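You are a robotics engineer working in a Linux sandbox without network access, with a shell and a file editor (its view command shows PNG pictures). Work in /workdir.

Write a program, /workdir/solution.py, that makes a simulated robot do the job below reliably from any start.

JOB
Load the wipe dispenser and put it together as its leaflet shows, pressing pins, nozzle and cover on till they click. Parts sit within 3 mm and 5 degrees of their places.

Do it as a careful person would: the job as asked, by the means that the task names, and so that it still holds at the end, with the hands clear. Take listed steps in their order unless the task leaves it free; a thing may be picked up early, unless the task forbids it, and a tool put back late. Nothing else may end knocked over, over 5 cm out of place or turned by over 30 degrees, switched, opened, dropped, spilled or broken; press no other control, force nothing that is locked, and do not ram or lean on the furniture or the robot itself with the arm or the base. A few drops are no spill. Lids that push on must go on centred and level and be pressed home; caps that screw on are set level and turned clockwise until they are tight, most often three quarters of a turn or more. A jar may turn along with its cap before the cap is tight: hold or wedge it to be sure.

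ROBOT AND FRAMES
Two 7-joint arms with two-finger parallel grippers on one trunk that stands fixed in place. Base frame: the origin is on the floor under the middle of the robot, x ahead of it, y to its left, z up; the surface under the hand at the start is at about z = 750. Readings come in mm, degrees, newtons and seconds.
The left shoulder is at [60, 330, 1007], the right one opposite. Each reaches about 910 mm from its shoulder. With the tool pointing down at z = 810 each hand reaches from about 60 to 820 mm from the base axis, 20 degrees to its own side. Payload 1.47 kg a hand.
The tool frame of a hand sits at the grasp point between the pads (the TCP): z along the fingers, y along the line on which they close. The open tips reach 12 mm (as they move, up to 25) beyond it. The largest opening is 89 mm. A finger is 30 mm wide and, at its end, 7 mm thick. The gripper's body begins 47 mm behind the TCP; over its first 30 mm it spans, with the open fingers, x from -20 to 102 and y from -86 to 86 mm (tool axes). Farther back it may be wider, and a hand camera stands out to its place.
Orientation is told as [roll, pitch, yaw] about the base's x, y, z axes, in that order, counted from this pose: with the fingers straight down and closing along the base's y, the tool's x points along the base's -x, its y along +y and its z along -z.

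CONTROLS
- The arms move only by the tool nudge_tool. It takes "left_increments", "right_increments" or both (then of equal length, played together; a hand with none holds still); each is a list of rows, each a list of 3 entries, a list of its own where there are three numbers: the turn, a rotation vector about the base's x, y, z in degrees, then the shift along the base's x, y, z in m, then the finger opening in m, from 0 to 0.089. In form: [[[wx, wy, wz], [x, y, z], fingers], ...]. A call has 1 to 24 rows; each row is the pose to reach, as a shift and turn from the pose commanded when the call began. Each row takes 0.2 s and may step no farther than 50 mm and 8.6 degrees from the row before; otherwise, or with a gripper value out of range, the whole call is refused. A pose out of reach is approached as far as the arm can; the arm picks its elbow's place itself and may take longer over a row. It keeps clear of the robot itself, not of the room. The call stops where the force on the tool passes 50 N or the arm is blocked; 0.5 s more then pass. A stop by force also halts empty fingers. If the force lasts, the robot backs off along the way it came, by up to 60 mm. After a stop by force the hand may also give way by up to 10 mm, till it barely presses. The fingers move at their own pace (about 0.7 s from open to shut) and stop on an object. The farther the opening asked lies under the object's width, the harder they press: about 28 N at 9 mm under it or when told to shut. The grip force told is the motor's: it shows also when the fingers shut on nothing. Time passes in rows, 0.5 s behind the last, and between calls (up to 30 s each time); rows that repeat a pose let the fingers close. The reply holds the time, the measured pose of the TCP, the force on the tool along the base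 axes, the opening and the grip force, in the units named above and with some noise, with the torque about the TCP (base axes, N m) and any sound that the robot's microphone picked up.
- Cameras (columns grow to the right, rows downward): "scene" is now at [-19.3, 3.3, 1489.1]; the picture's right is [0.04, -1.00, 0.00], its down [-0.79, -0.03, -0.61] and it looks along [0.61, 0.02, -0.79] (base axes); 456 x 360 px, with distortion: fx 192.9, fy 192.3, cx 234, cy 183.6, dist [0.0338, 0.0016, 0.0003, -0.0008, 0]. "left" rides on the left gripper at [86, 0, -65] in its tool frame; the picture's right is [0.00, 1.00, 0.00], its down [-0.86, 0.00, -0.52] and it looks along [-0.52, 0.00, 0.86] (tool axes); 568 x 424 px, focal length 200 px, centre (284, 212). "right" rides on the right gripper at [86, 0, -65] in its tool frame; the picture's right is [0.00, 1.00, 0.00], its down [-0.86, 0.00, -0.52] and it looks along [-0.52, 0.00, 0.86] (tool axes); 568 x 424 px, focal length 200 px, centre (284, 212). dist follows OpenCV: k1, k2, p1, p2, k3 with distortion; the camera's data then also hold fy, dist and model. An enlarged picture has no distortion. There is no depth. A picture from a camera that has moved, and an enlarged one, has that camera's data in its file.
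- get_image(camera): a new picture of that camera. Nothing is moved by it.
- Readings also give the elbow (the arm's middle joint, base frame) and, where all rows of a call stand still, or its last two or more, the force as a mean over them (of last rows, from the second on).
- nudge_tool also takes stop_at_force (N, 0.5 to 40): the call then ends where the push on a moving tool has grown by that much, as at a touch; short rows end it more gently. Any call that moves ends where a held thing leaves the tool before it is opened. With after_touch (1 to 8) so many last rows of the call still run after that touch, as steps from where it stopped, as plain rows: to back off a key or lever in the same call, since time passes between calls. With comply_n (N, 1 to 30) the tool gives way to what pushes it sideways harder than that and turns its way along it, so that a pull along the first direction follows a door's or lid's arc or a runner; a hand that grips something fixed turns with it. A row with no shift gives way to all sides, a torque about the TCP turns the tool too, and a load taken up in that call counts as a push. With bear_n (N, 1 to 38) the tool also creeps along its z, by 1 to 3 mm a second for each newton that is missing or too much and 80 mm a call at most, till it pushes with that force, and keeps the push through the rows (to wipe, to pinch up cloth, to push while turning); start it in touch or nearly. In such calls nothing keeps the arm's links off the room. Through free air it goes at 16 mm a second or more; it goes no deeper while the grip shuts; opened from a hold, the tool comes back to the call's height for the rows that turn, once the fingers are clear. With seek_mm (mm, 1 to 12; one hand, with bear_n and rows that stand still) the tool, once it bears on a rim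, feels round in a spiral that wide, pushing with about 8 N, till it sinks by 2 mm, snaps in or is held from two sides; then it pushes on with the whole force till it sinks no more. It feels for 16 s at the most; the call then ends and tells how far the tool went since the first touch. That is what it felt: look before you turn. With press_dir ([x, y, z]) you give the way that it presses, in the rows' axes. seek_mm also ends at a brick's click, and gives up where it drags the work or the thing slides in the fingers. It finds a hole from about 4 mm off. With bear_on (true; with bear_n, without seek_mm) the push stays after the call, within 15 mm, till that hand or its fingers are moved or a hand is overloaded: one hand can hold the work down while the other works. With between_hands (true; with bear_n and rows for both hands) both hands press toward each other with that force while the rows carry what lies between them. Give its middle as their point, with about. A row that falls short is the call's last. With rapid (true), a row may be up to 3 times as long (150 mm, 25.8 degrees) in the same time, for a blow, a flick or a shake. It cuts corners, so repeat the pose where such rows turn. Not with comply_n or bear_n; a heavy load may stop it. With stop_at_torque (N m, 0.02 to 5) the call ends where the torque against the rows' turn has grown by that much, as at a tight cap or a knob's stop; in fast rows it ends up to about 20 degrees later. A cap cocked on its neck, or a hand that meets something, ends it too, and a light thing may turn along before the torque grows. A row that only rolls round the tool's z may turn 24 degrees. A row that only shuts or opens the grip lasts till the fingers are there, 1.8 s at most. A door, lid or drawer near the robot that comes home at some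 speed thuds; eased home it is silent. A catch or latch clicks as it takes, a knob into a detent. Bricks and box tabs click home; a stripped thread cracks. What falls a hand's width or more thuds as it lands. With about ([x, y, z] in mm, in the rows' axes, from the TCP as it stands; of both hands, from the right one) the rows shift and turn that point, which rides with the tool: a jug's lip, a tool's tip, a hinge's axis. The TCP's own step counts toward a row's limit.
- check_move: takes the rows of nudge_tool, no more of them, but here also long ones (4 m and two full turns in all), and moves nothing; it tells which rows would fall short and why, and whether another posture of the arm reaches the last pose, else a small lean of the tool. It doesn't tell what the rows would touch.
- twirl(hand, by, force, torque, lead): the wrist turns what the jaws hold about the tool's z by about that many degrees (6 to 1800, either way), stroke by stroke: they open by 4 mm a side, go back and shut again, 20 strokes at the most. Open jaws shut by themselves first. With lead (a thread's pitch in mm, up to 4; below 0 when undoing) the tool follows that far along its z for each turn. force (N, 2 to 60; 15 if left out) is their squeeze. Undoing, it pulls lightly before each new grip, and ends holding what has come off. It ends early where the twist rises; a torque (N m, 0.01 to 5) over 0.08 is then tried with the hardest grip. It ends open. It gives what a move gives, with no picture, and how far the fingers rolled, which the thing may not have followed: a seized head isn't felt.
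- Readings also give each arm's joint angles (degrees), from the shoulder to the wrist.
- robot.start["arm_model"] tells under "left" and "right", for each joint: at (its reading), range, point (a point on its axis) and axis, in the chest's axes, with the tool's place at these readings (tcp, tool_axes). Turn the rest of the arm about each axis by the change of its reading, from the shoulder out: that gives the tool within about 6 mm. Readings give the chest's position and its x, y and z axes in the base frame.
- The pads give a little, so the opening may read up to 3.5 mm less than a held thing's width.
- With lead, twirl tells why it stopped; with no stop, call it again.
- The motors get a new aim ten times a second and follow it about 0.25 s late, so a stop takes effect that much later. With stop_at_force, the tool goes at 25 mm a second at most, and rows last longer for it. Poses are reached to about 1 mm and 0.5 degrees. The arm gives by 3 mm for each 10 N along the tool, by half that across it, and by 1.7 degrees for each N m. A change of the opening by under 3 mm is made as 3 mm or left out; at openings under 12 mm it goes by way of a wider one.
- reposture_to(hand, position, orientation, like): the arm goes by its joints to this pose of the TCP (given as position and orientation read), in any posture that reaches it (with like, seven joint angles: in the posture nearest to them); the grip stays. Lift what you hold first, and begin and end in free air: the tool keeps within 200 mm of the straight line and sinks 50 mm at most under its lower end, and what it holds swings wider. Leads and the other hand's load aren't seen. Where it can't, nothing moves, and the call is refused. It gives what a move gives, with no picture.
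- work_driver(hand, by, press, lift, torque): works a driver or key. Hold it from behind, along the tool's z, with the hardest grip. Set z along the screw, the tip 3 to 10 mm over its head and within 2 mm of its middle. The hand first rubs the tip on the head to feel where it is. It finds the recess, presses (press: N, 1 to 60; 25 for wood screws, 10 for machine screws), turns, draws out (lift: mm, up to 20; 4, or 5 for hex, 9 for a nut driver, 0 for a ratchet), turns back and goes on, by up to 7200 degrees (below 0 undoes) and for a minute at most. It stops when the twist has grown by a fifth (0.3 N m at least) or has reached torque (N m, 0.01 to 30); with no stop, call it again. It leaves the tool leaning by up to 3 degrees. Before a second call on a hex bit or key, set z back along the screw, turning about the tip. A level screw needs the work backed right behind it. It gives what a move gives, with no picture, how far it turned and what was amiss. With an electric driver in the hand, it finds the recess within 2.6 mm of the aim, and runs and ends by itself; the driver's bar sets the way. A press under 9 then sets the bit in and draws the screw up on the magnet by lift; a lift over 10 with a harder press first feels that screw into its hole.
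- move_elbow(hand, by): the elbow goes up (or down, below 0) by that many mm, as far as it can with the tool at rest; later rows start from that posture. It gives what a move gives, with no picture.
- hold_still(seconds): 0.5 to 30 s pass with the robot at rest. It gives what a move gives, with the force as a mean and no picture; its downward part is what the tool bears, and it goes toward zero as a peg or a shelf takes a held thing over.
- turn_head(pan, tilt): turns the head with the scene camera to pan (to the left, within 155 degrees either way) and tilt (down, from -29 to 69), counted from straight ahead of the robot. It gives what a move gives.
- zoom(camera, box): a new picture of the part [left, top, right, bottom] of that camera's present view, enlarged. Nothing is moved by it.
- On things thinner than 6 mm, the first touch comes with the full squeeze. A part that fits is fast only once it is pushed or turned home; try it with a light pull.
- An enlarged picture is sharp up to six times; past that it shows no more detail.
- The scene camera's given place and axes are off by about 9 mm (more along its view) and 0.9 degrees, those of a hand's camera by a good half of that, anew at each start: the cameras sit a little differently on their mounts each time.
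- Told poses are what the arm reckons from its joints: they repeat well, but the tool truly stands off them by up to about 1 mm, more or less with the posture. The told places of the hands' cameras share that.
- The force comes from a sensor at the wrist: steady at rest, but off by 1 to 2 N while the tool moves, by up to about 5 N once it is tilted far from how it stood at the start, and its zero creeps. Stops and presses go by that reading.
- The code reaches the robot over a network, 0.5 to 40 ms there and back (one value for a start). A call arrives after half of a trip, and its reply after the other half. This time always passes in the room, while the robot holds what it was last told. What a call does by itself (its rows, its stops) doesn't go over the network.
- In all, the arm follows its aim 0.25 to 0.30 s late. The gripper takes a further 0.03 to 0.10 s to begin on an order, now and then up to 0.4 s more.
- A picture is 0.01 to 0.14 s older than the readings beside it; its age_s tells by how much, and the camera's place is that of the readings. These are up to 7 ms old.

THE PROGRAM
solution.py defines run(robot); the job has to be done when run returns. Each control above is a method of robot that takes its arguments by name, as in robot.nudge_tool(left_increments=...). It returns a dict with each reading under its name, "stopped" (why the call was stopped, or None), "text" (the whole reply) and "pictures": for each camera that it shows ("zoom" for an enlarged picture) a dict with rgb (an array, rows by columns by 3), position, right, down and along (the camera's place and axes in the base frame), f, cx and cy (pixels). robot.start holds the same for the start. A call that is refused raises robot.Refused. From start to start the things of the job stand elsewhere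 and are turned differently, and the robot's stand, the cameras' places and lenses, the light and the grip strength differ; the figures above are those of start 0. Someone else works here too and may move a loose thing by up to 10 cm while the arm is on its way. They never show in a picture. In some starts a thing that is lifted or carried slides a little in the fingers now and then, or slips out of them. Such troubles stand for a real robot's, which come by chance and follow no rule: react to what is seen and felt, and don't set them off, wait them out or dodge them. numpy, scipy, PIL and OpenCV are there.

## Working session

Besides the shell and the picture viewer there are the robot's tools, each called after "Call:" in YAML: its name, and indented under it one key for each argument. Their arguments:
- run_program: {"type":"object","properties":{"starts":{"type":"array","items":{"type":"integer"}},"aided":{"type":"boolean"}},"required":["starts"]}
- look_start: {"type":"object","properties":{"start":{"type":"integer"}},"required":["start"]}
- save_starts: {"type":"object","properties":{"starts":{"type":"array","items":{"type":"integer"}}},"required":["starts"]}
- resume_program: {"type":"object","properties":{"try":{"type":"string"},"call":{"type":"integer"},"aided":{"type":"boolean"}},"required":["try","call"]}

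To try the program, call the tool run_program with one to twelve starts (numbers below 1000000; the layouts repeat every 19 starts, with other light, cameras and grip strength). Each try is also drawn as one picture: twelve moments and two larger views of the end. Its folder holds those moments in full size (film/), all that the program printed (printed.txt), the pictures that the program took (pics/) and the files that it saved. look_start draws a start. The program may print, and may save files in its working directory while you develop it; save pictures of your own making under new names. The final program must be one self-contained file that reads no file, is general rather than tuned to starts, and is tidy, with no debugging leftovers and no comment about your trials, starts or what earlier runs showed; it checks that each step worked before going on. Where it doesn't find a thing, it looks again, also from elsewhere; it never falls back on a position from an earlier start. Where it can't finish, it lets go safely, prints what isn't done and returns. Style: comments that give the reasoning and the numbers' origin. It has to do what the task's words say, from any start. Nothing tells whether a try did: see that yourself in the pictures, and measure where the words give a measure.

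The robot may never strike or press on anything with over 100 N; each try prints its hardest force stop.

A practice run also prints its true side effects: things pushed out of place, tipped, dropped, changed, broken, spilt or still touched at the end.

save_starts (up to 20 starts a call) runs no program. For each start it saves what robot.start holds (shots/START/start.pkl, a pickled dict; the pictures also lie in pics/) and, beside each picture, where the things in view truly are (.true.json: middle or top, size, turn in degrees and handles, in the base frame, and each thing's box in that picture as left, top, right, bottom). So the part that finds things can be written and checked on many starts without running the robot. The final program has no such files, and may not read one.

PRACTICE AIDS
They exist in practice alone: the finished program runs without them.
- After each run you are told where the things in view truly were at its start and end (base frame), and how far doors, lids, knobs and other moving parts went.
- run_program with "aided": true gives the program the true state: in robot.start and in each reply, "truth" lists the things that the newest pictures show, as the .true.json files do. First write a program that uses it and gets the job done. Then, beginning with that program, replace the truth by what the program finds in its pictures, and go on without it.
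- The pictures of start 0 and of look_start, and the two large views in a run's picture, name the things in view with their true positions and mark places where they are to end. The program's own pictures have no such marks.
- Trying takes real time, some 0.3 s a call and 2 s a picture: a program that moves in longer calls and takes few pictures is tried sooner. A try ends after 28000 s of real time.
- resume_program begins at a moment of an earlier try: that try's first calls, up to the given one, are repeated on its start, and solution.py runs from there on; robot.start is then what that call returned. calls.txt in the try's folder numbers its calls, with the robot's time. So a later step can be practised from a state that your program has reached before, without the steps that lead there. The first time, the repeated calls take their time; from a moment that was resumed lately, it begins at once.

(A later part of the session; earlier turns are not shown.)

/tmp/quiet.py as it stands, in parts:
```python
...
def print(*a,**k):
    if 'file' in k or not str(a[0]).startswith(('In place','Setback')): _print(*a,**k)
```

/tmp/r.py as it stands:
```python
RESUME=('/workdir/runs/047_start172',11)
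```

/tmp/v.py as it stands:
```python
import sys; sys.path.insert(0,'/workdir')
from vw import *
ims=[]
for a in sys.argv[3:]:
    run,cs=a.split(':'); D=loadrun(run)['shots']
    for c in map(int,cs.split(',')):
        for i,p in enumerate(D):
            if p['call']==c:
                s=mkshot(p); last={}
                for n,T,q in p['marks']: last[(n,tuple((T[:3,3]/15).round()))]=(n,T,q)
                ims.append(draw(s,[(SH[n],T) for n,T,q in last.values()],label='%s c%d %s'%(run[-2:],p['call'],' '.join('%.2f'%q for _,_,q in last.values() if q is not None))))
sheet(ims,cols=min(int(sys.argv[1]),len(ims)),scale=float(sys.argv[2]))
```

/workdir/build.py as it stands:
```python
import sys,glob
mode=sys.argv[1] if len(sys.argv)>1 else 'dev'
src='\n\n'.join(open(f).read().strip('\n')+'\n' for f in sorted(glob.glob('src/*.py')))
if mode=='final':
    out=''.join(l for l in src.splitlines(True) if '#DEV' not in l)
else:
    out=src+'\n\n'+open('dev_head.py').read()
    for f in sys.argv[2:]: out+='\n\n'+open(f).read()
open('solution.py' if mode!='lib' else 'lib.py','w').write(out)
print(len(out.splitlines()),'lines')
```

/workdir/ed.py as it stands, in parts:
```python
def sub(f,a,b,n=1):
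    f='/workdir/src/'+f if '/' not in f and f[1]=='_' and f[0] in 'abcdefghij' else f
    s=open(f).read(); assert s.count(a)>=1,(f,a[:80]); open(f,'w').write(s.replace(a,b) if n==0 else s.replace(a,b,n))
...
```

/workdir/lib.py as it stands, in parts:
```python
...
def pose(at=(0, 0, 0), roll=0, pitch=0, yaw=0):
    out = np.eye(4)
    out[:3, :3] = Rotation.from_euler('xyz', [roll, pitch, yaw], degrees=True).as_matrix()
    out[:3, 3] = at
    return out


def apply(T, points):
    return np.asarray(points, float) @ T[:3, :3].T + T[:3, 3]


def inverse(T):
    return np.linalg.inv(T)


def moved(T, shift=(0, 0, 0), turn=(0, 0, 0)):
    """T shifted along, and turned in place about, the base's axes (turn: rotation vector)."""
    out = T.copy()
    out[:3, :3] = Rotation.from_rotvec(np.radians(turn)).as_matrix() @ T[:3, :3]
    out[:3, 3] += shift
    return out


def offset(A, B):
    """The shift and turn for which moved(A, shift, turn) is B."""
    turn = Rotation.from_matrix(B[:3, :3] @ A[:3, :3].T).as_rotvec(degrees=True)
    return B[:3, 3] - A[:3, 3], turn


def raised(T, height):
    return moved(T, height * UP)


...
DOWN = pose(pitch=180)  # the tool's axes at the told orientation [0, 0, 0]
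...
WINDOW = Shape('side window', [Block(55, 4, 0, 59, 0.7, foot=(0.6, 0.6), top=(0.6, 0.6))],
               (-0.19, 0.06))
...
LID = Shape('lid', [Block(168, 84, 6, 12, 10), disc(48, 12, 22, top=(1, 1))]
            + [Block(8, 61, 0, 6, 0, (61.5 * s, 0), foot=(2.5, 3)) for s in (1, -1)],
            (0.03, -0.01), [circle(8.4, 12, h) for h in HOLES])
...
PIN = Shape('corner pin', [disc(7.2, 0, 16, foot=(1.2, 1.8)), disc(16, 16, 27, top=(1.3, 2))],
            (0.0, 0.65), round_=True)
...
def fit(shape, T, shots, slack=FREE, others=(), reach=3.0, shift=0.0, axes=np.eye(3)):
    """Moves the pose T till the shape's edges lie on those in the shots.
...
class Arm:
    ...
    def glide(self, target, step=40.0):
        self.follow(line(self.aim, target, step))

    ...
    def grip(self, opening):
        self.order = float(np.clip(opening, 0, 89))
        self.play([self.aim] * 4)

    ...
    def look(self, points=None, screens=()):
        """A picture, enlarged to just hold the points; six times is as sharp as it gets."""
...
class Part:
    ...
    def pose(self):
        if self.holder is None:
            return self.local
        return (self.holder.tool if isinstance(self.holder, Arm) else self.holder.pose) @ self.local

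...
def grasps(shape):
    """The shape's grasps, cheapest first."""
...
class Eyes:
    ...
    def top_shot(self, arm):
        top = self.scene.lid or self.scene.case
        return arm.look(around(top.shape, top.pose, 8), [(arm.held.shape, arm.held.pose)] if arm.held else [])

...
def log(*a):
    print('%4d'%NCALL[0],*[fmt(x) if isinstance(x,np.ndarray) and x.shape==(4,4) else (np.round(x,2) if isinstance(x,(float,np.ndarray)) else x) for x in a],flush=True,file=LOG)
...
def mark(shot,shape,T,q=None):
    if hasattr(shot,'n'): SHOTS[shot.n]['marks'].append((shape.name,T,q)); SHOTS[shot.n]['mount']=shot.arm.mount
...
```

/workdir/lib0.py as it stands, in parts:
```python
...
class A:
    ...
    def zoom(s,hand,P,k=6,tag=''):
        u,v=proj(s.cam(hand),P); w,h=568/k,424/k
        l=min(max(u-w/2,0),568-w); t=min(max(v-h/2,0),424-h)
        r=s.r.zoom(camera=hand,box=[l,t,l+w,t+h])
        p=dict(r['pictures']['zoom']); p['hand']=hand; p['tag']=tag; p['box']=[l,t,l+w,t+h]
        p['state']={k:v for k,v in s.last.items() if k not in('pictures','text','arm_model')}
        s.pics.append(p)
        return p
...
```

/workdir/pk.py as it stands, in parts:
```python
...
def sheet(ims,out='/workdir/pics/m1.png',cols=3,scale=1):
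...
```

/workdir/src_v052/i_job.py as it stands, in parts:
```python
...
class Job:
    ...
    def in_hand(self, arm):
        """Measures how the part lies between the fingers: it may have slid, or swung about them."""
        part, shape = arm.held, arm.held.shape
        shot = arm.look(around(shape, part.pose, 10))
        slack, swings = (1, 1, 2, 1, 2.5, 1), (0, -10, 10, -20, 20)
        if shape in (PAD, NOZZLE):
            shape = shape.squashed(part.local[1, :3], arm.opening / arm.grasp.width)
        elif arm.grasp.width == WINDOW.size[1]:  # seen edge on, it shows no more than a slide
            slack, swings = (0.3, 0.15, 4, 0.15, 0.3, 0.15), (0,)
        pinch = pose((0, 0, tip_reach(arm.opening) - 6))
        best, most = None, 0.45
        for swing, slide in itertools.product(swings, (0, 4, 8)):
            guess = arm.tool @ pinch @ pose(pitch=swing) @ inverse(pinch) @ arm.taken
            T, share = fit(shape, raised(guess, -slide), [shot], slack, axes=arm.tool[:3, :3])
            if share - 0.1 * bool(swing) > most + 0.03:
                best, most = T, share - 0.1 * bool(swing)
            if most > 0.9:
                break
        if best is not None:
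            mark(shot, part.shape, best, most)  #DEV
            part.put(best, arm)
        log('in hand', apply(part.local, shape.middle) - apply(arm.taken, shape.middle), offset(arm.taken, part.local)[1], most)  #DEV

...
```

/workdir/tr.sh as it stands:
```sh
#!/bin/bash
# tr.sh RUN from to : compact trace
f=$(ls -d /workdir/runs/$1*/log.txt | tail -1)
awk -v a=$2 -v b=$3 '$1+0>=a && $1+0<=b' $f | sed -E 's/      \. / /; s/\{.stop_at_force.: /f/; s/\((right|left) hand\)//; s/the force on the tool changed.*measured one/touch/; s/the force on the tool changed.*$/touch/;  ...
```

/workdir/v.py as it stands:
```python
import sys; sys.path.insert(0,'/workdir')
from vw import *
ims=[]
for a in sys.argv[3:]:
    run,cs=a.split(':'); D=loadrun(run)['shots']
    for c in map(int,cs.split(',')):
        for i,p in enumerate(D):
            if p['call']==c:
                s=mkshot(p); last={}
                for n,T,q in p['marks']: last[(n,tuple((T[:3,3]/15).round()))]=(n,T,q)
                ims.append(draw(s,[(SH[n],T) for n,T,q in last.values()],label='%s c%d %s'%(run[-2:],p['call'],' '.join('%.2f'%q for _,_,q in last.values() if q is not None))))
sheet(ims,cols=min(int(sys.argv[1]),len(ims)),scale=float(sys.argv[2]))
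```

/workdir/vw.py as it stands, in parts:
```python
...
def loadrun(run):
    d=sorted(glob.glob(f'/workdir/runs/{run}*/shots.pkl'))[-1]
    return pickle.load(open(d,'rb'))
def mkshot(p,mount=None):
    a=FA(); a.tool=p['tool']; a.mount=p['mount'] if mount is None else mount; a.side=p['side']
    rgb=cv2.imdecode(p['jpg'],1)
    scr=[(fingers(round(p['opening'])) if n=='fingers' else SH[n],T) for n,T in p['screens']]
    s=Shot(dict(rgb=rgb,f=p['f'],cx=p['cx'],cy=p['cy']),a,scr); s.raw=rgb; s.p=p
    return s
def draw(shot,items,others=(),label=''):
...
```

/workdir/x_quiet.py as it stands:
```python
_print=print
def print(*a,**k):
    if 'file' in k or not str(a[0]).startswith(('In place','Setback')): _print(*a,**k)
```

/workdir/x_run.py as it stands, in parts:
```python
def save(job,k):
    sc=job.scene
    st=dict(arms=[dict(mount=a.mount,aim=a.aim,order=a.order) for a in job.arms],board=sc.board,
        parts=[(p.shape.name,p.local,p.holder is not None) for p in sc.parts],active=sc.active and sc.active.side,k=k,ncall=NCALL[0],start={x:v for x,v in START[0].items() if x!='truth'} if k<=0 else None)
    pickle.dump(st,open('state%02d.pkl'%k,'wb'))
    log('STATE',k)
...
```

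```bash
cd /workdir; cat > t_mv.py <<'E'
import glob,re,sys,numpy as np
rows=[]
for f in sorted(glob.glob('runs/%s*/log.txt'%(sys.argv[1] if len(sys.argv)>1 else '0[345]'))):
    L=open(f).read().split('\n'); last=None; pend=None; state=None
    for l in L:
        m=re.match(r'\s*(\d+) STATE (\d+)',l)
        if m: state=int(m[2])
        m=re.match(r'\s*(\d+)\s+\. ([lr]) .*?\[\S+ \S+ \S+ \| (\S+) (\S+) (\S+)\].*?F \[([^]]*)\]',l)
        if m: tool=(m[2],round(float(m[4])),round(float(m[5]))); F=np.array(m[6].split(),float)
        m=re.match(r'\s*(\d+) track \[(\S+) (\S+) (\S+) \| \S+ \S+ (\S+)\] (\S+)',l)
        if m and float(m[6])>0.75:
            p=np.array([float(m[i]) for i in (2,3,5)])
            if pend: rows.append((*pend,*(p-last))); pend=None
            last=p
        m=re.match(r'\s*(\d+) stuck (\S+) (\S+)',l)
        if m and last is not None: pend=(f.split('/')[1],int(m[1]),state,tool,float(m[2]),float(m[3]))
for r in sorted(rows,key=lambda r:(r[2] or 0,r[3])):
    if r[4]<7.3 and (r[2] in (7,8)) or abs(r[8])>0.6: print(r[0][2:],r[2],r[3],np.round(r[4:],1))
E
python3 t_mv.py
```

```text
2_start141 7 ('l', -37, -122) [ 7.6  6.5 -1.7  0.5  1.8]
6_start131 7 ('r', -46, 106) [ 7.   3.4  0.3  0.5 -0.5]
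3_start152 7 ('r', -46, 106) [ 6.1  6.4  0.9 -0.1  0. ]
3_start169 7 ('r', -46, 106) [ 6.3  5.1 -0.8 -0.5 -0.1]
3_start183 7 ('r', -46, 106) [ 6.5  3.7  3.9  1.8 -3.6]
3_start188 7 ('r', -46, 106) [ 6.1  5.9  8.2  1.3 -3.8]
3_start157 7 ('r', -45, 90) [ 6.9  4.   0.1 -0.2 -0.2]
6_start129 7 ('r', -39, 120) [ 6.4  4.   1.  -0.1  0.1]
6_start124 7 ('r', -39, 135) [ 7.8  4.6 -0.9  0.3  0.8]
7_start173 7 ('r', -39, 135) [ 6.6  4.9  0.7 -1.2  0.1]
7_start181 7 ('r', -39, 135) [ 6.3  6.8 -0.1  0.3  0. ]
3_start189 7 ('r', -38, 105) [ 6.6  5.5 -1.8 -0.8  0.2]
3_start191 7 ('r', -38, 105) [ 6.8  7.   0.5 -0.4  0. ]
3_start155 7 ('r', -38, 121) [ 6.4  3.8  0.7 -0.4 -0.2]
6_start128 7 ('r', -38, 135) [ 6.7  4.5  0.1 -0.1 -0.2]
7_start172 7 ('r', -37, 105) [ 6.1  5.6  0.1 -0.2  0. ]
6_start115 7 ('r', -37, 106) [ 6.2  7.2  0.1 -0.4  0.1]
6_start116 7 ('r', -37, 121) [ 5.8  6.1  0.  -0.2  0. ]
6_start117 7 ('r', -37, 121) [ 7.   4.3  0.5 -0.3 -0.2]
3_start154 7 ('r', -37, 121) [ 7.3  3.6 -1.  -0.9 -0.2]
3_start168 7 ('r', -37, 136) [ 7.2  4.1  1.2 -1.1 -0.2]
6_start114 8 ('l', -46, 16) [ 6.9  7.3  0.  -0.4  0.1]
3_start184 8 ('l', -45, 30) [ 5.9  8.  -0.4 -0.5 -0.1]
7_start174 8 ('l', -39, -105) [ 9.2 14.7 -1.6 -0.5  0.8]
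3_start170 8 ('l', -39, 15) [ 5.8  7.  -0.6 -0.4  0. ]
3_start152 8 ('l', -39, 30) [ 5.8  7.1 -0.4  0.   0. ]
7_start171 8 ('l', -39, 30) [ 6.   7.4 -0.8 -0.6 -0.1]
7_start182 8 ('l', -38, 30) [ 6.8  3.4 -0.4  0.   0. ]
3_start157 8 ('r', -46, 90) [6.6 6.1 0.8 0.2 0. ]
7_start176 8 ('r', -46, 90) [ 5.5  6.4  0.  -1.9 -0.3]
3_start186 8 ('r', -46, 91) [ 6.4  7.   0.6 -0.7 -0.1]
3_start194 8 ('r', -46, 91) [ 6.7  5.3 -0.2  0.2 -0.1]
6_start129 8 ('r', -46, 122) [ 7.6  3.5  0.1 -2.1 -0.7]
6_start119 8 ('r', -39, 106) [6.2 5.1 0.6 1.  0.3]
2_start141 8 ('r', -38, 90) [ 7.5  5.8 -0.4 -1.  -1.1]
7_start172 8 ('r', -38, 90) [6.2 6.6 0.8 0.1 0.1]
6_start115 8 ('r', -38, 91) [ 6.2  4.6 -0.9  0.7  0. ]
3_start193 8 ('r', -38, 105) [ 7.   5.3  0.7  0.1 -0.1]
6_start131 9 ('l', -38, -120) [ 6.2  5.9 -1.8  0.3 -1.3]
```

```bash
cd /workdir; cat x_run.py; cat > t_l2.py <<'E'
from vw import *
D=loadrun('053_start188')['shots']
T0=[p for p in D if p['call']==207][0]['marks'][-1][1]
tool=pose((621.2,-232,795.1),-0.5,-3.4,-173.8)@DOWN
taken=inverse(tool)@T0
for p in D:
    if p['call'] in (215,218):
        s=mkshot(p)
        for a in (0,-4,4,-8,8):
          for sl in ((1,1,2,1,2.5,1),(2,2,2,3,3,4)):
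            G=p['tool']@taken@pose(yaw=a)
            T,q=fit(LID,G,[s],sl,axes=p['tool'][:3,:3])
            L=inverse(p['tool'])@T
            print(p['call'],a,sl,np.round(apply(L,LID.middle)-apply(taken,LID.middle),1),np.round(offset(taken,L)[1],1),round(q,2))
E
python3 t_l2.py; grep -h 'in hand' runs/0[345]*/log.txt | awk '{print $NF}' | sort -n | uniq -c | head -30; grep -l 'in hand.* 0.45$' runs/0[345]*/log.txt
```

```text
def save(job,k):
    sc=job.scene
    st=dict(arms=[dict(mount=a.mount,aim=a.aim,order=a.order) for a in job.arms],board=sc.board,
        parts=[(p.shape.name,p.local,p.holder is not None) for p in sc.parts],active=sc.active and sc.active.side,k=k,ncall=NCALL[0],start={x:v for x,v in START[0].items() if x!='truth'} if k<=0 else None)
    pickle.dump(st,open('state%02d.pkl'%k,'wb'))
    log('STATE',k)
START=[None]
def restore(robot,path,k):
    st=pickle.load(open(f'{path}/state{k:02d}.pkl','rb')); first=pickle.load(open(f'{path}/state00.pkl','rb'))['start']
    class R: start=first; Refused=robot.Refused
    job=Job(R); now=robot.hold_still(seconds=0.5); START[0]=first; sc=job.scene
    SH={v.name:v for v in globals().values() if isinstance(v,Shape)}
    for a,d in zip(job.arms,st['arms']): a.robot=robot; a.note(now); a.__dict__.update(d); a.aim=a.aim if norm(offset(a.aim,a.tool)[0])<3 else a.tool
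    sc.board=st['board']
    for n,T,inside in st['parts']:
        p=Part(SH[n],T); sc.parts.append(p)
        if n=='case': sc.case=p
        if inside: p.holder=sc.case
        if inside and n=='lid': sc.lid=p
    sc.active={a.side:a for a in job.arms}.get(st['active']); NCALL[0]=st['ncall']+1
    job.todo=job.todo[max(k,0):]
    return job
RESUME=None; LAST=13
def hook(job,k): pass
def run(robot):
    job=None
    try:
        if RESUME: job=restore(robot,*RESUME)
        else:
            START[0]=robot.start; job=Job(robot)
            job.persist(job.eyes.prepare); save(job,-1)
        if not RESUME or RESUME[1]<0: job.persist(job.secure)
        while 13-len(job.todo)<LAST:
            save(job,13-len(job.todo)); hook(job,13-len(job.todo)); job.persist(job.step)
        save(job,LAST)
        job.persist(job.withdraw)
        print('DONE')
    except Exception as e: traceback.print_exc(file=LOG); print('FAILED at',job and 13-len(job.todo),repr(e)[:100])
    log('real',time.time()-T0); dump()
215 0 (1, 1, 2, 1, 2.5, 1) [ 0.1 -0.3  0.3] [ 0.2 -0.3 -0.4] 0.2
215 0 (2, 2, 2, 3, 3, 4) [ 0.3 -0.2  0.3] [ 0.1 -0.4 -1.3] 0.25
215 -4 (1, 1, 2, 1, 2.5, 1) [-0.2 -0.1  0.5] [0.1 0.9 3.8] 0.12
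215 -4 (2, 2, 2, 3, 3, 4) [-0.1  0.   0.5] [0.5 1.  3.3] 0.14
215 4 (1, 1, 2, 1, 2.5, 1) [0.7 0.2 1.5] [ 0.  -0.9 -3. ] 0.68
215 4 (2, 2, 2, 3, 3, 4) [0.7 0.  1.5] [ 0.2 -1.  -2.8] 0.73
215 -8 (1, 1, 2, 1, 2.5, 1) [0.  0.  0.4] [0.  0.2 8.1] 0.09
215 -8 (2, 2, 2, 3, 3, 4) [ 0.1 -0.2  0.2] [0.3 0.4 8.1] 0.09
215 8 (1, 1, 2, 1, 2.5, 1) [ 0.2 -0.   0.4] [ 0.1  1.  -8.1] 0.15
215 8 (2, 2, 2, 3, 3, 4) [0.4 0.1 0.2] [ 0.8  1.1 -7.3] 0.16
218 0 (1, 1, 2, 1, 2.5, 1) [ 0.1 -0.1 -0.1] [ 0.   0.5 -0.2] 0.17
218 0 (2, 2, 2, 3, 3, 4) [ 0.7 -0.   1.1] [-0.2 -1.  -2.8] 0.68
218 -4 (1, 1, 2, 1, 2.5, 1) [-0.1 -0.   0.5] [0.1 0.8 4. ] 0.14
218 -4 (2, 2, 2, 3, 3, 4) [-0.1 -0.1  0.6] [0.5 0.9 3.6] 0.17
218 4 (1, 1, 2, 1, 2.5, 1) [0.7 0.1 1.6] [-0.  -0.9 -3. ] 0.7
218 4 (2, 2, 2, 3, 3, 4) [ 0.7 -0.1  1.5] [ 0.3 -1.  -2.7] 0.73
218 -8 (1, 1, 2, 1, 2.5, 1) [-0.   0.2  0.2] [-0.   0.3  8.1] 0.09
218 -8 (2, 2, 2, 3, 3, 4) [-0.1  0.3  0.3] [-0.   0.2  8.3] 0.09
218 8 (1, 1, 2, 1, 2.5, 1) [ 0.1 -0.1  0.4] [ 0.1  1.1 -8. ] 0.13
218 8 (2, 2, 2, 3, 3, 4) [0.1 0.2 0.3] [ 0.9  1.1 -7.3] 0.16
     73 0.45
      1 0.52
      1 0.53
      1 0.54
      1 0.61
      1 0.63
      2 0.64
      2 0.65
      3 0.66
      5 0.67
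      3 0.68
      1 0.69
      3 0.7
      3 0.71
      1 0.72
      9 0.73
      5 0.74
      6 0.75
      5 0.76
      4 0.77
      5 0.78
      7 0.79
     11 0.8
     14 0.81
     11 0.82
     15 0.83
     15 0.84
     20 0.85
     25 0.86
     14 0.87
runs/031_start92/log.txt
runs/036_start119/log.txt
runs/042_start135/log.txt
runs/043_start154/log.txt
runs/043_start157/log.txt
runs/043_start168/log.txt
runs/047_start173/log.txt
runs/047_start176/log.txt
runs/047_start177/log.txt
runs/053_start187/log.txt
runs/053_start188/log.txt
runs/053_start192/log.txt
```

```bash
cd /workdir; for f in $(grep -l 'in hand.* 0.45$' runs/0[345]*/log.txt); do awk -v f=$(echo $f | cut -d/ -f2) '/ pick /{p=$3" "$4; t=$0} /in hand.* 0.45$/{c[p" "]=c[p" "]" "$1} END{for(k in c) print f,k,substr(c[k],1,40)}' $f; done; cat src/../dev_head.py | head -60
```

```text
031_start92 corner pin   421
036_start119 corner pin   379
042_start135 corner pin   364
043_start154 corner pin   377
043_start157 corner pin   397
043_start168 corner pin   471
047_start173 corner pin   374
047_start176 corner pin   468
047_start176 side window   239
047_start177 lid right   212 215 221 224 230 233 239 242 248 251
053_start187 corner pin   576
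053_start187 lid right   228 231 237 240 246 249 255 258 264 267
053_start188 lid right   215 218 224 227 233 236 242 245 251 254
053_start192 corner pin   474
import pickle, time, sys, traceback
SHOTS=[]; TRUTH={}; T0=time.time(); VERBOSE=True
import warnings; warnings.simplefilter('ignore')
def fmt(T): return '[%s | %s]'%(' '.join('%.1f'%v for v in T[:3,3]),' '.join('%.1f'%v for v in Rotation.from_matrix(T[:3,:3]).as_euler('xyz',degrees=True)))
NCALL=[0]; LOG=open('log.txt','w') if __name__!='lib' else sys.stdout
def log(*a):
    print('%4d'%NCALL[0],*[fmt(x) if isinstance(x,np.ndarray) and x.shape==(4,4) else (np.round(x,2) if isinstance(x,(float,np.ndarray)) else x) for x in a],flush=True,file=LOG)
def trace(arm,n,opt):
    NCALL[0]+=1
    if VERBOSE or arm.stopped:
        extra=[l for l in arm.text.split('\n') if 'sound' in l.lower() or 'heard' in l.lower() or 'click' in l.lower()]
        log('     .',arm.side[0],n,opt or '',arm.tool@DOWN,'F',arm.force,'w',arm.opening,arm.squeeze,'q',arm.joints.round().astype(int).tolist(),(arm.stopped or '')[:110],*extra)
def keep(shot,reply):
    NCALL[0]+=1
    p=reply['pictures']['zoom']
    shot.n=len(SHOTS)
    SHOTS.append(dict(jpg=cv2.imencode('.png',p['rgb'])[1],f=p['f'],cx=p['cx'],cy=p['cy'],side=shot.arm.side,tool=shot.tool,opening=shot.arm.opening,mount=shot.arm.mount,truth=reply.get('truth'),call=NCALL[0],marks=[],screens=[(s.name,T) for s,T in shot.screens]))
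    if reply.get('truth'): TRUTH['last']=reply['truth']
def mark(shot,shape,T,q=None):
    if hasattr(shot,'n'): SHOTS[shot.n]['marks'].append((shape.name,T,q)); SHOTS[shot.n]['mount']=shot.arm.mount
def dump(extra=None): pickle.dump(dict(shots=SHOTS,hunts=HUNTS,extra=extra),open('shots.pkl','wb'))
def hunted(scene,shape,shots,point,T,share):
    HUNTS.append(dict(shape=shape.name,shots=[s.n for s in shots],point=point,T=T,share=share,board=scene.board,parts=[(p.shape.name,p.pose,p.holder is not None) for p in scene.parts],call=NCALL[0]))
    if T is not None:
        for s in shots: mark(s,shape,T,share)
HUNTS=[]
```

```bash
cd /workdir; cat > t_l2.py <<'E'
from vw import *
import re
def taken_of(run,call):
    D=loadrun(run)['shots']; L=open(glob.glob(f'runs/{run}*/log.txt')[0]).read().split('\n'); near=None
    for l in L:
        m=re.match(r'\s*(\d+) near',l)
        if m and int(m[1])<call: near=int(m[1])
        m=re.match(r'\s*(\d+)\s+\. ([lr]) .*?\[(\S+) (\S+) (\S+) \| (\S+) (\S+) (\S+)\]',l)
        if m: last=[float(x) for x in m.groups()[2:]]
        m=re.match(r'\s*(\d+) gripped',l)
        if m and int(m[1])<call: tool=pose(last[:3],*last[3:])@DOWN
    T0=[p for p in D if p['call']==near][0]['marks'][-1][1]
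    return inverse(tool)@T0,[p for p in D if p['call']==call][0]
if __name__=='__main__':
  ims=[]; rng=np.random.default_rng(0)
  for run,call in (('047_start177',212),('053_start187',228),('053_start188',215)):
    taken,p=taken_of(run,call); s=mkshot(p); res=[]
    for i in range(150):
        G=p['tool']@moved(taken@pose(yaw=rng.normal(0,4)),rng.normal(0,(2,0.5,3)),rng.normal(0,(1.5,4,0.1)))
        T,q=fit(LID,G,[s],(3,3,3,4,4,4),axes=p['tool'][:3,:3],shift=3*(i%2)); res.append((T,q))
    res.sort(key=lambda r:-r[1])
    for T,q in res[:3]:
        L=inverse(p['tool'])@T
        print(run,np.round(apply(L,LID.middle)-apply(taken,LID.middle),1),np.round(offset(taken,L)[1],1),round(q,2))
    ims.append(draw(s,[(LID,res[0][0])]))
  sheet(ims,cols=3,scale=0.9)
E
python3 t_l2.py
```

```text
047_start177 [-0.3  0.   3. ] [-0.1  0.1  4.8] 1.0
047_start177 [-0.3 -0.   3. ] [-0.2  0.1  4.9] 1.0
047_start177 [-0.3 -0.   2.9] [-0.1  0.1  4.8] 1.0
053_start187 [-0.1 -0.1  1.1] [-0.2 -0.  -3.2] 0.98
053_start187 [-0.1 -0.1  1.1] [-0.2 -0.  -3.2] 0.98
053_start187 [-0.1 -0.1  1.1] [-0.   0.  -3.2] 0.98
053_start188 [0.7 0.  2.7] [ 0.5  0.1 -2.7] 1.0
053_start188 [ 0.7 -0.   2.7] [ 0.4  0.1 -2.7] 1.0
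053_start188 [ 0.7 -0.   2.7] [ 0.4  0.1 -2.7] 1.0
```

View /workdir/pics/m1.png

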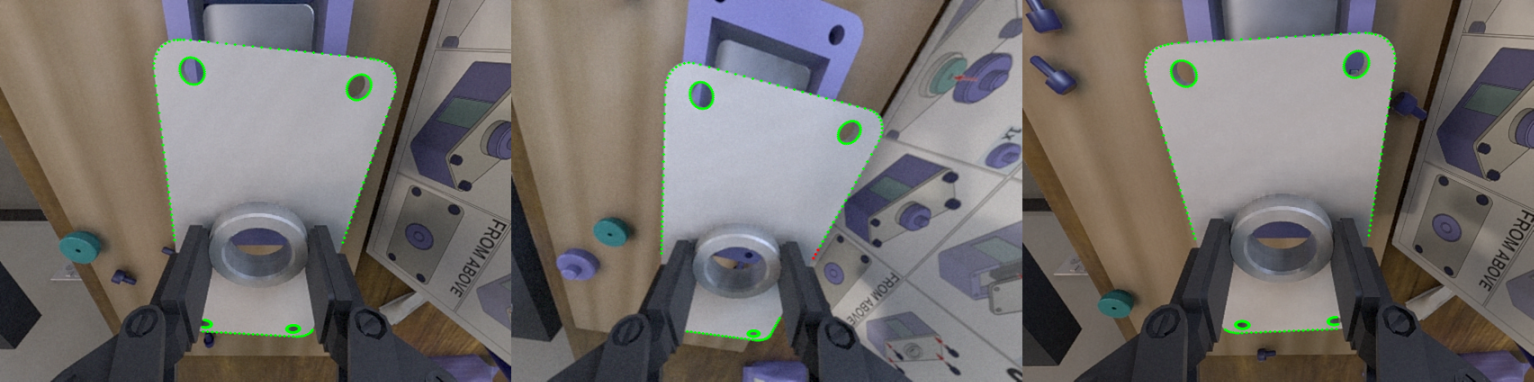

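```bash
cd /workdir; cat ed.py; python3 - <<'E'
from ed import *
sub('src/i_job.py',"slack, swings = (1, 1, 2, 1, 2.5, 1), (0, -10, 10, -20, 20)\n","slack, swings, twists = (1, 1, 2, 1, 2.5, 1), (0, -10, 10, -20, 20), (0,)\n")
sub('src/i_job.py',"""        elif arm.grasp.width == WINDOW.size[1]:""","""        elif shape is LID:  # it can also twist on its round collar
            slack, twists = (1, 1, 2, 1, 2.5, 3), (0, -2.5, 2.5, -5, 5, -7.5, 7.5)
        elif arm.grasp.width == WINDOW.size[1]:""")
sub('src/i_job.py',"""for swing, slide in itertools.product(swings, (0, 4, 8)):
            guess = arm.tool @ pinch @ pose(pitch=swing) @ inverse(pinch) @ arm.taken
""","""for swing, twist, slide in itertools.product(swings, twists, (0, 4, 8)):
            guess = arm.tool @ pinch @ pose(pitch=swing) @ inverse(pinch) @ arm.taken @ pose(yaw=twist)
""")
E
cat > t_l3.py <<'E'
from t_l2 import *
for run,call in (('047_start177',212),('053_start187',228),('053_start188',215),('053_start188',326)):
    taken,p=taken_of(run,call if call!=326 else 325); s=mkshot(p)
    class A: tool=p['tool']; opening=48; look=lambda self,x:s
    a=A(); a.taken=taken; a.grasp=grasps(LID)[0]
    class P: shape=LID; pose=p['tool']@taken; local=taken
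    def put(self,T,arm): self.local=inverse(arm.tool)@T
    P.put=put; a.held=P(); t=time.time(); Job.in_hand(None,a); print(time.time()-t)
E
python3 build.py lib; python3 t_l3.py
cat > x_t.py <<'E'
_rel=Job.release
def release(self,arm,play=8):
    if arm.held.shape is not PIN: return _rel(self,arm,play)
    def see(t):
        s=self.eyes.top_shot(arm); T,q=fit(LID,self.scene.lid.pose,[s],(2,2,2,2,2,3),[]); mark(s,LID,self.scene.lid.pose,q); log('LIDSEE',t,inverse(self.scene.case.pose)@T,q)
    see('stuck')
    part, arm.held = arm.held, None
    part.put(part.pose)
    arm.grip(max(arm.grasp.width + play, 14)); see('open')
    arm.glide(raised(arm.aim, 70), 15); see('up')
Job.release=release
E
echo "RESUME=('/workdir/runs/053_start183',7); LAST=8" > /tmp/r.py; python3 build.py dev x_run.py x_quiet.py x_t.py /tmp/r.py
```

```text
def sub(f,a,b,n=1):
    f='/workdir/src/'+f if '/' not in f and f[1]=='_' and f[0] in 'abcdefghij' else f
    s=open(f).read(); assert s.count(a)>=1,(f,a[:80]); open(f,'w').write(s.replace(a,b) if n==0 else s.replace(a,b,n))
def between(f,a,b,new):
    f='/workdir/src/'+f
    s=open(f).read(); i=s.index(a); j=s.index(b,i) if b else len(s); open(f,'w').write(s[:i]+new+s[j:])
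2250 lines
   0 in hand [-0.34  0.01  2.96] [-0.09  0.09  4.84] 1.0
0.1853160858154297
   0 in hand [-0.11 -0.04  1.06] [-0.02  0.04 -3.19] 0.98
0.22305989265441895
   0 in hand [ 0.66 -0.05  2.67] [ 0.35  0.08 -2.73] 1.0
0.06365847587585449
   0 in hand [ 0.54  0.09 -0.1 ] [-0.04  0.02 -0.04] 1.0
0.03247261047363281
2312 lines
```

Call:
resume_program:
  try: "053_start183"
  call: 259

```text
start 183: the program ran to its end; ended at 482 s after 65 calls; force stops 0; side effects: none; picture: runs/054_start183/film.png
truly, at the start (base frame, mm): moisture pad middle [660.0, 225.0, 775.0], turned -90.0 degrees; wipe refill middle [529.0, 148.0, 770.0], turned 9.0 degrees; wipe refill middle [451.0, 258.0, 770.0], turned 8.0 degrees; weight plate middle [414.0, 14.0, 769.0], turned -121.0 degrees; side window middle [555.0, 376.0, 792.0], turned 0.0 degrees; side window middle [555.0, 336.0, 792.0], turned 0.0 degrees; dispenser lid middle [669.0, -269.0, 770.0], turned 167.0 degrees; corner pin middle [502.0, -344.0, 770.0], turned 1.0 degrees; corner pin middle [435.0, -144.0, 770.0], turned -3.0 degrees; corner pin middle [405.0, -84.0, 770.0], turned -38.0 degrees; corner pin middle [480.0, -207.0, 770.0], turned 27.0 degrees; nozzle middle [490.0, -111.0, 770.0], turned -31.0 degrees; nozzle cover middle [443.0, -308.0, 775.0], turned -115.0 degrees; dispenser case middle [600.0, 10.0, 798.0], turned -90.0 degrees; dispenser parts board middle [555.0, 10.0, 764.0], turned -90.0 degrees; dispenser leaflet middle [821.0, 50.0, 883.0], turned -90.0 degrees
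truly, at the end (base frame, mm): moisture pad middle [600.0, 9.0, 779.0], turned 90.0 degrees; wipe refill middle [600.0, 10.0, 808.0], turned 90.0 degrees; wipe refill middle [600.0, 10.0, 792.0], turned -90.0 degrees; weight plate middle [600.0, 10.0, 823.0], turned -90.0 degrees; side window middle [563.0, 10.0, 804.0], turned -90.0 degrees; side window middle [637.0, 10.0, 804.0], turned -90.0 degrees; dispenser lid middle [600.0, 10.0, 839.0], turned -90.0 degrees; corner pin middle [502.0, -346.0, 770.0], turned -88.0 degrees; corner pin middle [435.0, -147.0, 770.0], turned -92.0 degrees; corner pin middle [629.0, -65.0, 837.0], turned -60.0 degrees; corner pin middle [481.0, -209.0, 770.0], turned -62.0 degrees; nozzle middle [490.0, -111.0, 770.0], turned -31.0 degrees; nozzle cover middle [443.0, -308.0, 775.0], turned -115.0 degrees
truly, parts that move: navy bottle lid turns from 0 (shut) to 150 (open) degrees: -0 at the start, -0 to -0 on the way, -0 at the end
DONE
```

```bash
cd /workdir; W=200 ./tr.sh 054_start183 277 292
```

```text
 277 track [598.9 9.4 761.9 | -0.0 -0.0 -90.0] 1.0 2
 278 r 3 [633.4 -84.6 878.1 | -0.5 -45.5 105.2] F [-0.71 -1.12 0.32] w 16.0 28.1 
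 278 aligned (0, 0) [-0.01 -0.19 0.61]
 279 r 6 f3} [633.4 -84.8 869.3 | -0.4 -45.6 105.2] F [-0.5 -0.9 1.2] w 16.0 27.9 stop 6 : touch
 279 lowered corner pin True 10.59 [-0.5 -0.9 1.2]
 279 press 869.3 [0.21 0.22 0.88] [0. 0.] False
 280 r 3 [633.5 -84.9 869.3 | -0.5 -45.7 105.3] F [-1.68 -1.38 3.75] w 16.0 27.9 
 280 press 869.3 [-0.97 -0.26 3.43] [ 0.1 -0.1] False
 281 r 3 [633.4 -84.8 868.6 | -0.8 -45.7 105.4] F [-1.02 -1.33 5.57] w 16.0 28.1 
 281 press 868.6 [-0.31 -0.21 5.25] [0. 0.] False
 282 r 3 [633.3 -84.9 866.6 | -1.1 -45.7 105.5] F [1.75 0.64 4.41] w 16.0 27.7 
 282 press 866.6 [2.46 1.76 4.09] [-0.1 -0.1] False
 282 stuck 7.89 4.09
 283 r 2 [633.3 -84.9 866.5 | -1.0 -45.8 105.4] F [-0.4 -0.5 1. ] w 16.0 27.9 
 284 LIDSEE stuck [-0.1 0.1 65.9 | -0.1 0.1 -0.2] 0.69
 285 r 4 [633.3 -84.8 866.5 | -1.0 -45.8 105.4] F [-0.65 -1. 0.5 ] w 35.6 0.1 
 286 LIDSEE open [-0.2 0.1 65.9 | -0.2 0.1 -0.3] 0.59
 287 r 7 [633.6 -84.5 937.2 | -1.0 -45.8 105.4] F [-0.58 -1.14 0.67] w 35.6 0.0 
 288 LIDSEE up [-0.5 0.3 66.0 | -0.1 0.1 -0.1] 0.96
 289 in case [73.6 29.1 69.5 | -0.0 -0.0 -165.0] 1.0
 290 r 0 reposture [349.6 -350.1 1039.7 | -0.2 -0.1 90.2] F [0.2 0.4 0. ] w 35.6 0.1 
 291 r 3 [349.9 -350.0 1039.8 | -0.2 -0.1 90.2] F [0.02 0.34 0.1 ] w 35.6 0.0 
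 292 l 0 reposture [599.2 69.4 900.3 | -0.1 -29.7 -90.1] F [ 0.1 0. -0.8] w 14.0 0.0 
```

```bash
cd /workdir; cat > x_t.py <<'E'
def hook(job,k):
    arm=job.arms[1]; arm.order=0; job.scene.active=arm
    def see(t):
        s=arm.look(); s=job.eyes.top_shot(arm); T,q=fit(LID,job.scene.lid.pose,[s],(2,2,2,2,2,3),[]); mark(s,LID,job.scene.lid.pose,q); log('LIDSEE',t,inverse(job.scene.case.pose)@T,q)
    see('stuck')
    arm.grip(36); see('open')
    arm.glide(raised(arm.aim, 70), 15); see('up')
    raise Exception('end')
E
echo "RESUME=('/workdir/runs/053_start183',7); LAST=8" > /tmp/r.py; python3 build.py dev x_run.py x_quiet.py x_t.py /tmp/r.py; sed -n 280,286p runs/053_start183/calls.txt
```

```text
2309 lines
280 423.7 s nudge_tool
281 424.9 s nudge_tool
282 426.0 s nudge_tool
283 427.0 s nudge_tool
284 428.5 s nudge_tool
285 430.5 s nudge_tool
286 430.5 s zoom
```

Call:
resume_program:
  try: "053_start183"
  call: 283

```text
start 183: the program ran to its end; ended at 433 s after 9 calls; force stops 0; side effects: none; picture: runs/055_start183/film.png
truly, at the start (base frame, mm): moisture pad middle [660.0, 225.0, 775.0], turned -90.0 degrees; wipe refill middle [529.0, 148.0, 770.0], turned 9.0 degrees; wipe refill middle [451.0, 258.0, 770.0], turned 8.0 degrees; weight plate middle [414.0, 14.0, 769.0], turned -121.0 degrees; side window middle [555.0, 376.0, 792.0], turned 0.0 degrees; side window middle [555.0, 336.0, 792.0], turned 0.0 degrees; dispenser lid middle [669.0, -269.0, 770.0], turned 167.0 degrees; corner pin middle [502.0, -344.0, 770.0], turned 1.0 degrees; corner pin middle [435.0, -144.0, 770.0], turned -3.0 degrees; corner pin middle [405.0, -84.0, 770.0], turned -38.0 degrees; corner pin middle [480.0, -207.0, 770.0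], turned 27.0 degrees; nozzle middle [490.0, -111.0, 770.0], turned -31.0 degrees; nozzle cover middle [443.0, -308.0, 775.0], turned -115.0 degrees; dispenser case middle [600.0, 10.0, 798.0], turned -90.0 degrees; dispenser parts board middle [555.0, 10.0, 764.0], turned -90.0 degrees; dispenser leaflet middle [821.0, 50.0, 883.0], turned -90.0 degrees
truly, at the end (base frame, mm): weight plate middle [602.0, 7.0, 823.0], turned -94.0 degrees; side window middle [564.0, 12.0, 804.0], turned -93.0 degrees; side window middle [637.0, 8.0, 804.0], turned -93.0 degrees; dispenser lid middle [657.0, 9.0, 826.0], turned -128.0 degrees; corner pin middle [435.0, -147.0, 770.0], turned -92.0 degrees; corner pin middle [630.0, -63.0, 848.0], turned -89.0 degrees; corner pin middle [481.0, -209.0, 770.0], turned -62.0 degrees; nozzle middle [490.0, -111.0, 771.0], turned -31.0 degrees; nozzle cover middle [443.0, -308.0, 775.0], turned -115.0 degrees; dispenser case middle [601.0, 10.0, 798.0], turned -93.0 degrees; dispenser parts board middle [555.0, 10.0, 764.0], turned -90.0 degrees; dispenser leaflet middle [821.0, 50.0, 883.0], turned -90.0 degrees; wet wipe middle [828.0, -236.0, 759.0], its own corners [[840.0, -217.0, 756.0], [875.0, -195.0, 753.0], [780.0, -283.0, 773.0], [788.0, -295.0, 750.0]], 27% lying open; navy bottle lid middle [962.0, -187.0, 922.0], turned to -0.0 degrees (shut 0.0, open 150.0); navy bottle middle [963.0, -187.0, 834.0], turned -98.0 degrees; navy bottle middle [945.0, -316.0, 834.0], turned -86.0 degrees
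truly, parts that move: navy bottle lid turns from 0 (shut) to 150 (open) degrees: -0 at the start, -0 to -0 on the way, -0 at the end
FAILED at 7 Exception('end')
```

```bash
cd /workdir; W=200 ./tr.sh 055_start183 1 392; python3 build.py lib;  python3 v.py 3 0.8 055_start183:261,262,264,265,267,268
```

```text
 260 STATE 7
 262 LIDSEE stuck [0.0 0.1 66.2 | -0.2 -0.3 -0.4] 0.1
 263 r 4 [633.1 -86.0 865.6 | -1.1 -45.2 105.5] F [-0.66 -1.05 0.61] w 35.6 0.1 
 265 LIDSEE open [0.1 -0.1 65.9 | -0.2 -0.5 -0.2] 0.06
 266 r 7 [633.4 -86.1 935.8 | -1.1 -45.2 105.5] F [-0.74 -1.05 0.51] w 35.6 0.2 
 268 LIDSEE up [0.1 0.1 66.0 | 0.2 0.4 -0.2] 0.06
 268 real 51.6
2250 lines
```

View /workdir/pics/m1.png

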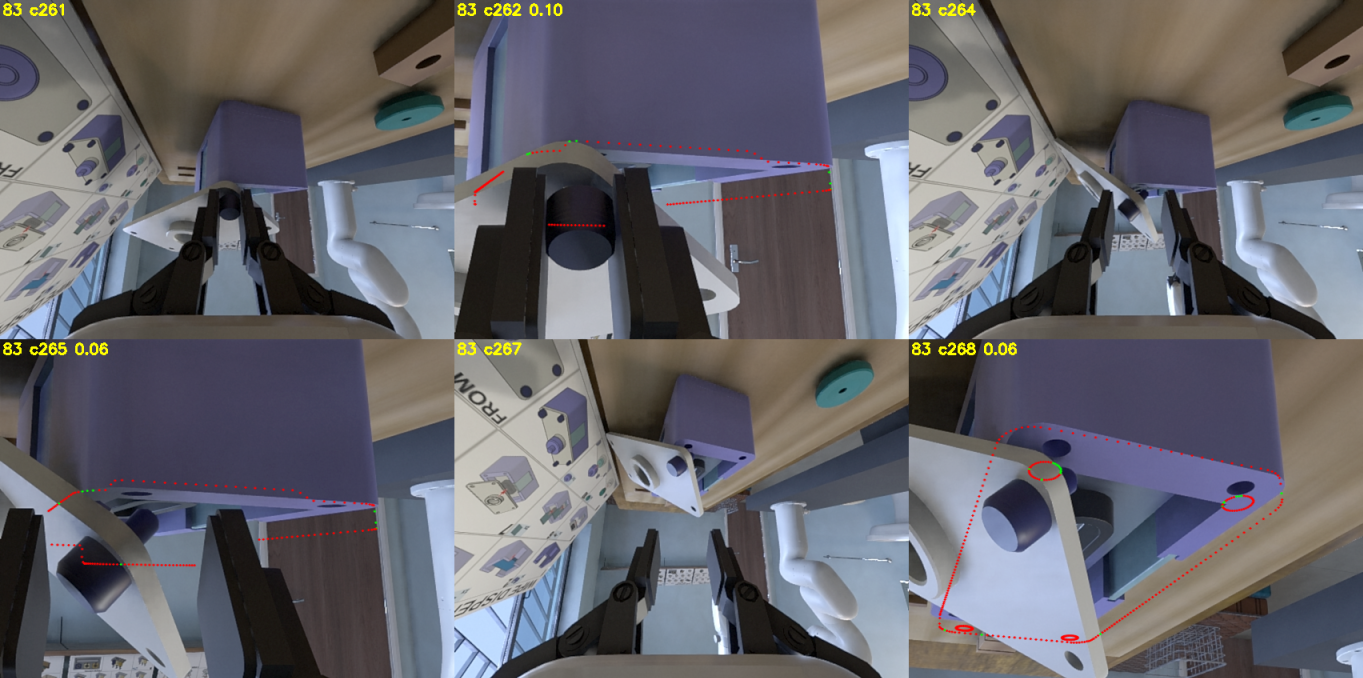

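```bash
cd /workdir; cat > solution.py <<'E'
import numpy as np
def run(robot):
    s=robot.start
    print(s['right_position'],s['right_orientation'],s['right_wrist_force'])
    for i in range(4):
        robot.zoom(camera='right',box=[134,80,434,304])
        r=robot.hold_still(seconds=0.5)
        print(r['time_s'],r['right_position'],r['right_orientation'],r.get('right_mean force'),r['right_ft_torque'],r['right_grip_width'])
E
cp solution.py /tmp/probe1.py
```

```text
(no output)
```

Call:
resume_program:
  try: "053_start183"
  call: 282

```text
start 183: the program ran to its end; ended at 431 s after 8 calls; force stops 0; side effects: wd pin2 is still touched; picture: runs/056_start183/film.png
truly, at the start (base frame, mm): moisture pad middle [660.0, 225.0, 775.0], turned -90.0 degrees; wipe refill middle [529.0, 148.0, 770.0], turned 9.0 degrees; wipe refill middle [451.0, 258.0, 770.0], turned 8.0 degrees; weight plate middle [414.0, 14.0, 769.0], turned -121.0 degrees; side window middle [555.0, 376.0, 792.0], turned 0.0 degrees; side window middle [555.0, 336.0, 792.0], turned 0.0 degrees; dispenser lid middle [669.0, -269.0, 770.0], turned 167.0 degrees; corner pin middle [502.0, -344.0, 770.0], turned 1.0 degrees; corner pin middle [435.0, -144.0, 770.0], turned -3.0 degrees; corner pin middle [405.0, -84.0, 770.0], turned -38.0 degrees; corner pin middle [480.0, -207.0, 770.0], turned 27.0 degrees; nozzle middle [490.0, -111.0, 770.0], turned -31.0 degrees; nozzle cover middle [443.0, -308.0, 775.0], turned -115.0 degrees; dispenser case middle [600.0, 10.0, 798.0], turned -90.0 degrees; dispenser parts board middle [555.0, 10.0, 764.0], turned -90.0 degrees; dispenser leaflet middle [821.0, 50.0, 883.0], turned -90.0 degrees
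truly, at the end (base frame, mm): side window middle [563.0, 10.0, 804.0], turned -90.0 degrees; side window middle [637.0, 10.0, 804.0], turned -90.0 degrees; dispenser lid middle [600.0, 10.0, 839.0], turned -90.0 degrees; corner pin middle [435.0, -147.0, 770.0], turned -92.0 degrees; corner pin middle [629.0, -65.0, 844.0], turned -65.0 degrees; corner pin middle [481.0, -209.0, 770.0], turned -62.0 degrees; nozzle middle [490.0, -111.0, 770.0], turned -31.0 degrees; nozzle cover middle [443.0, -308.0, 775.0], turned -115.0 degrees; dispenser case middle [600.0, 10.0, 798.0], turned -90.0 degrees; dispenser parts board middle [555.0, 10.0, 764.0], turned -90.0 degrees; dispenser leaflet middle [821.0, 50.0, 883.0], turned -90.0 degrees; wet wipe middle [828.0, -236.0, 759.0], its own corners [[840.0, -217.0, 756.0], [875.0, -195.0, 753.0], [780.0, -283.0, 773.0], [788.0, -295.0, 750.0]], 27% lying open; navy bottle middle [963.0, -187.0, 834.0], turned -98.0 degrees; navy bottle lid middle [962.0, -187.0, 922.0], turned to -0.0 degrees (shut 0.0, open 150.0); navy bottle middle [945.0, -316.0, 834.0], turned -86.0 degrees
truly, parts that move: navy bottle lid turns from 0 (shut) to 150 (open) degrees: -0 at the start, -0 to -0 on the way, -0 at the end
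[633.1, -85.6, 864.8] [-1.2, -45.4, 105.6] [0.3, 0.0, 4.9]
428.2 [633.1, -85.6, 864.8] [-1.2, -45.4, 105.6] [0.44, 0.1, 5.09] [0.13, -0.13, -0.12] 15.6
429.2 [633.1, -85.6, 864.7] [-1.2, -45.4, 105.6] [0.42, 0.12, 5.1] [0.13, -0.13, -0.14] 15.6
430.2 [633.1, -85.6, 864.7] [-1.2, -45.3, 105.6] [0.42, 0.08, 5.07] [0.15, -0.13, -0.13] 15.6
431.3 [633.1, -85.6, 864.7] [-1.2, -45.3, 105.6] [0.43, 0.07, 5.04] [0.17, -0.1, -0.1] 15.6
```

```bash
cd /workdir; cat > solution.py <<'E'
import numpy as np
def run(robot):
    s=robot.start
    print(s['right_position'],s['right_orientation'],s['right_wrist_force'])
    r=robot.nudge_tool(right_increments=[[[0,0,0],[0,0,0.0025],0.0]]*2)
    for i in range(5):
        print(r['time_s'],r['right_position'],r['right_orientation'],r.get('right_mean force'),r['right_ft_torque'],r['right_grip_width'])
        robot.zoom(camera='right',box=[134,80,434,304])
        r=robot.hold_still(seconds=0.7)
E
cp solution.py /tmp/probe1.py
```

```text
(no output)
```

Call:
resume_program:
  try: "053_start183"
  call: 283

```text
start 183: the program ran to its end; ended at 435 s after 11 calls; force stops 0; side effects: wd pin2 is still touched; picture: runs/057_start183/film.png
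truly, at the start (base frame, mm): moisture pad middle [660.0, 225.0, 775.0], turned -90.0 degrees; wipe refill middle [529.0, 148.0, 770.0], turned 9.0 degrees; wipe refill middle [451.0, 258.0, 770.0], turned 8.0 degrees; weight plate middle [414.0, 14.0, 769.0], turned -121.0 degrees; side window middle [555.0, 376.0, 792.0], turned 0.0 degrees; side window middle [555.0, 336.0, 792.0], turned 0.0 degrees; dispenser lid middle [669.0, -269.0, 770.0], turned 167.0 degrees; corner pin middle [502.0, -344.0, 770.0], turned 1.0 degrees; corner pin middle [435.0, -144.0, 770.0], turned -3.0 degrees; corner pin middle [405.0, -84.0, 770.0], turned -38.0 degrees; corner pin middle [480.0, -207.0, 770.0], turned 27.0 degrees; nozzle middle [490.0, -111.0, 770.0], turned -31.0 degrees; nozzle cover middle [443.0, -308.0, 775.0], turned -115.0 degrees; dispenser case middle [600.0, 10.0, 798.0], turned -90.0 degrees; dispenser parts board middle [555.0, 10.0, 764.0], turned -90.0 degrees; dispenser leaflet middle [821.0, 50.0, 883.0], turned -90.0 degrees
truly, at the end (base frame, mm): weight plate middle [602.0, 7.0, 823.0], turned -94.0 degrees; side window middle [564.0, 12.0, 804.0], turned -93.0 degrees; side window middle [637.0, 8.0, 804.0], turned -93.0 degrees; dispenser lid middle [650.0, 1.0, 883.0], turned -127.0 degrees; corner pin middle [435.0, -147.0, 770.0], turned -92.0 degrees; corner pin middle [631.0, -72.0, 850.0], turned -64.0 degrees; corner pin middle [481.0, -209.0, 770.0], turned -62.0 degrees; nozzle middle [490.0, -111.0, 771.0], turned -31.0 degrees; nozzle cover middle [443.0, -308.0, 775.0], turned -115.0 degrees; dispenser case middle [601.0, 10.0, 798.0], turned -93.0 degrees; dispenser parts board middle [555.0, 10.0, 764.0], turned -90.0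 degrees; dispenser leaflet middle [821.0, 50.0, 883.0], turned -90.0 degrees; wet wipe middle [828.0, -236.0, 759.0], its own corners [[840.0, -217.0, 756.0], [875.0, -195.0, 753.0], [780.0, -283.0, 773.0], [788.0, -295.0, 750.0]], 27% lying open; navy bottle middle [963.0, -187.0, 834.0], turned -98.0 degrees; navy bottle lid middle [962.0, -187.0, 922.0], turned to -0.0 degrees (shut 0.0, open 150.0); navy bottle middle [945.0, -316.0, 834.0], turned -86.0 degrees
truly, parts that move: navy bottle lid turns from 0 (shut) to 150 (open) degrees: -0 at the start, -0 to -0 on the way, -0 at the end; navy bottle lid turns from 0 (shut) to 150 (open) degrees: -0 at the start, -0 to -0 on the way, -0 at the end; navy bottle lid turns from 0 (shut) to 150 (open) degrees: -0 at the start, -0 to -0 on the way, -0 at the end
[633.1, -85.6, 865.0] [-1.2, -45.3, 105.6] [0.3, -0.4, -0.6]
429.0 [633.7, -85.5, 868.7] [-1.3, -45.3, 105.7] None [0.05, -0.12, -0.12] 15.6
430.3 [633.8, -85.8, 868.8] [-1.3, -45.3, 105.7] [-0.13, -0.27, 3.11] [0.05, -0.1, -0.1] 15.6
431.5 [633.8, -85.9, 868.9] [-1.3, -45.3, 105.6] [-0.27, -0.45, 3.24] [0.06, -0.1, -0.09] 15.6
432.7 [633.8, -86.0, 868.9] [-1.2, -45.3, 105.6] [-0.45, -0.62, 3.35] [0.06, -0.08, -0.08] 15.6
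434.0 [633.8, -86.1, 868.9] [-1.2, -45.3, 105.6] [-0.55, -0.71, 3.45] [0.03, -0.1, -0.11] 15.6
```

```bash
cd /workdir; python3 - <<'E'
from PIL import Image
import glob
fs=sorted(glob.glob('runs/056_start183/pics/*zoom.png'))[:1]+sorted(glob.glob('runs/057_start183/pics/*zoom.png'))[:1]
fl=sorted(glob.glob('runs/057_start183/film/*.png'))
print(fl)
ims=[Image.open(f).convert('RGB').resize((568,424)) for f in fs]+[Image.open(f).convert('RGB') for f in (fl[0],fl[-1])]
W=Image.new('RGB',(1280,824))
for i,im in enumerate(ims): W.paste(im,(640*(i%2),424*(i//2)))
W.save('pics/m1.png')
E
```

```text
['runs/057_start183/film/00_427s.png', 'runs/057_start183/film/01_427s.png', 'runs/057_start183/film/02_427s.png', 'runs/057_start183/film/03_427s.png', 'runs/057_start183/film/04_427s.png', 'runs/057_start183/film/05_427s.png', 'runs/057_start183/film/06_435s.png', 'runs/057_start183/film/07_435s.png', 'runs/057_start183/film/08_435s.png', 'runs/057_start183/film/09_435s.png', 'runs/057_start183/film/10_435s.png', 'runs/057_start183/film/11_435s.png']
```

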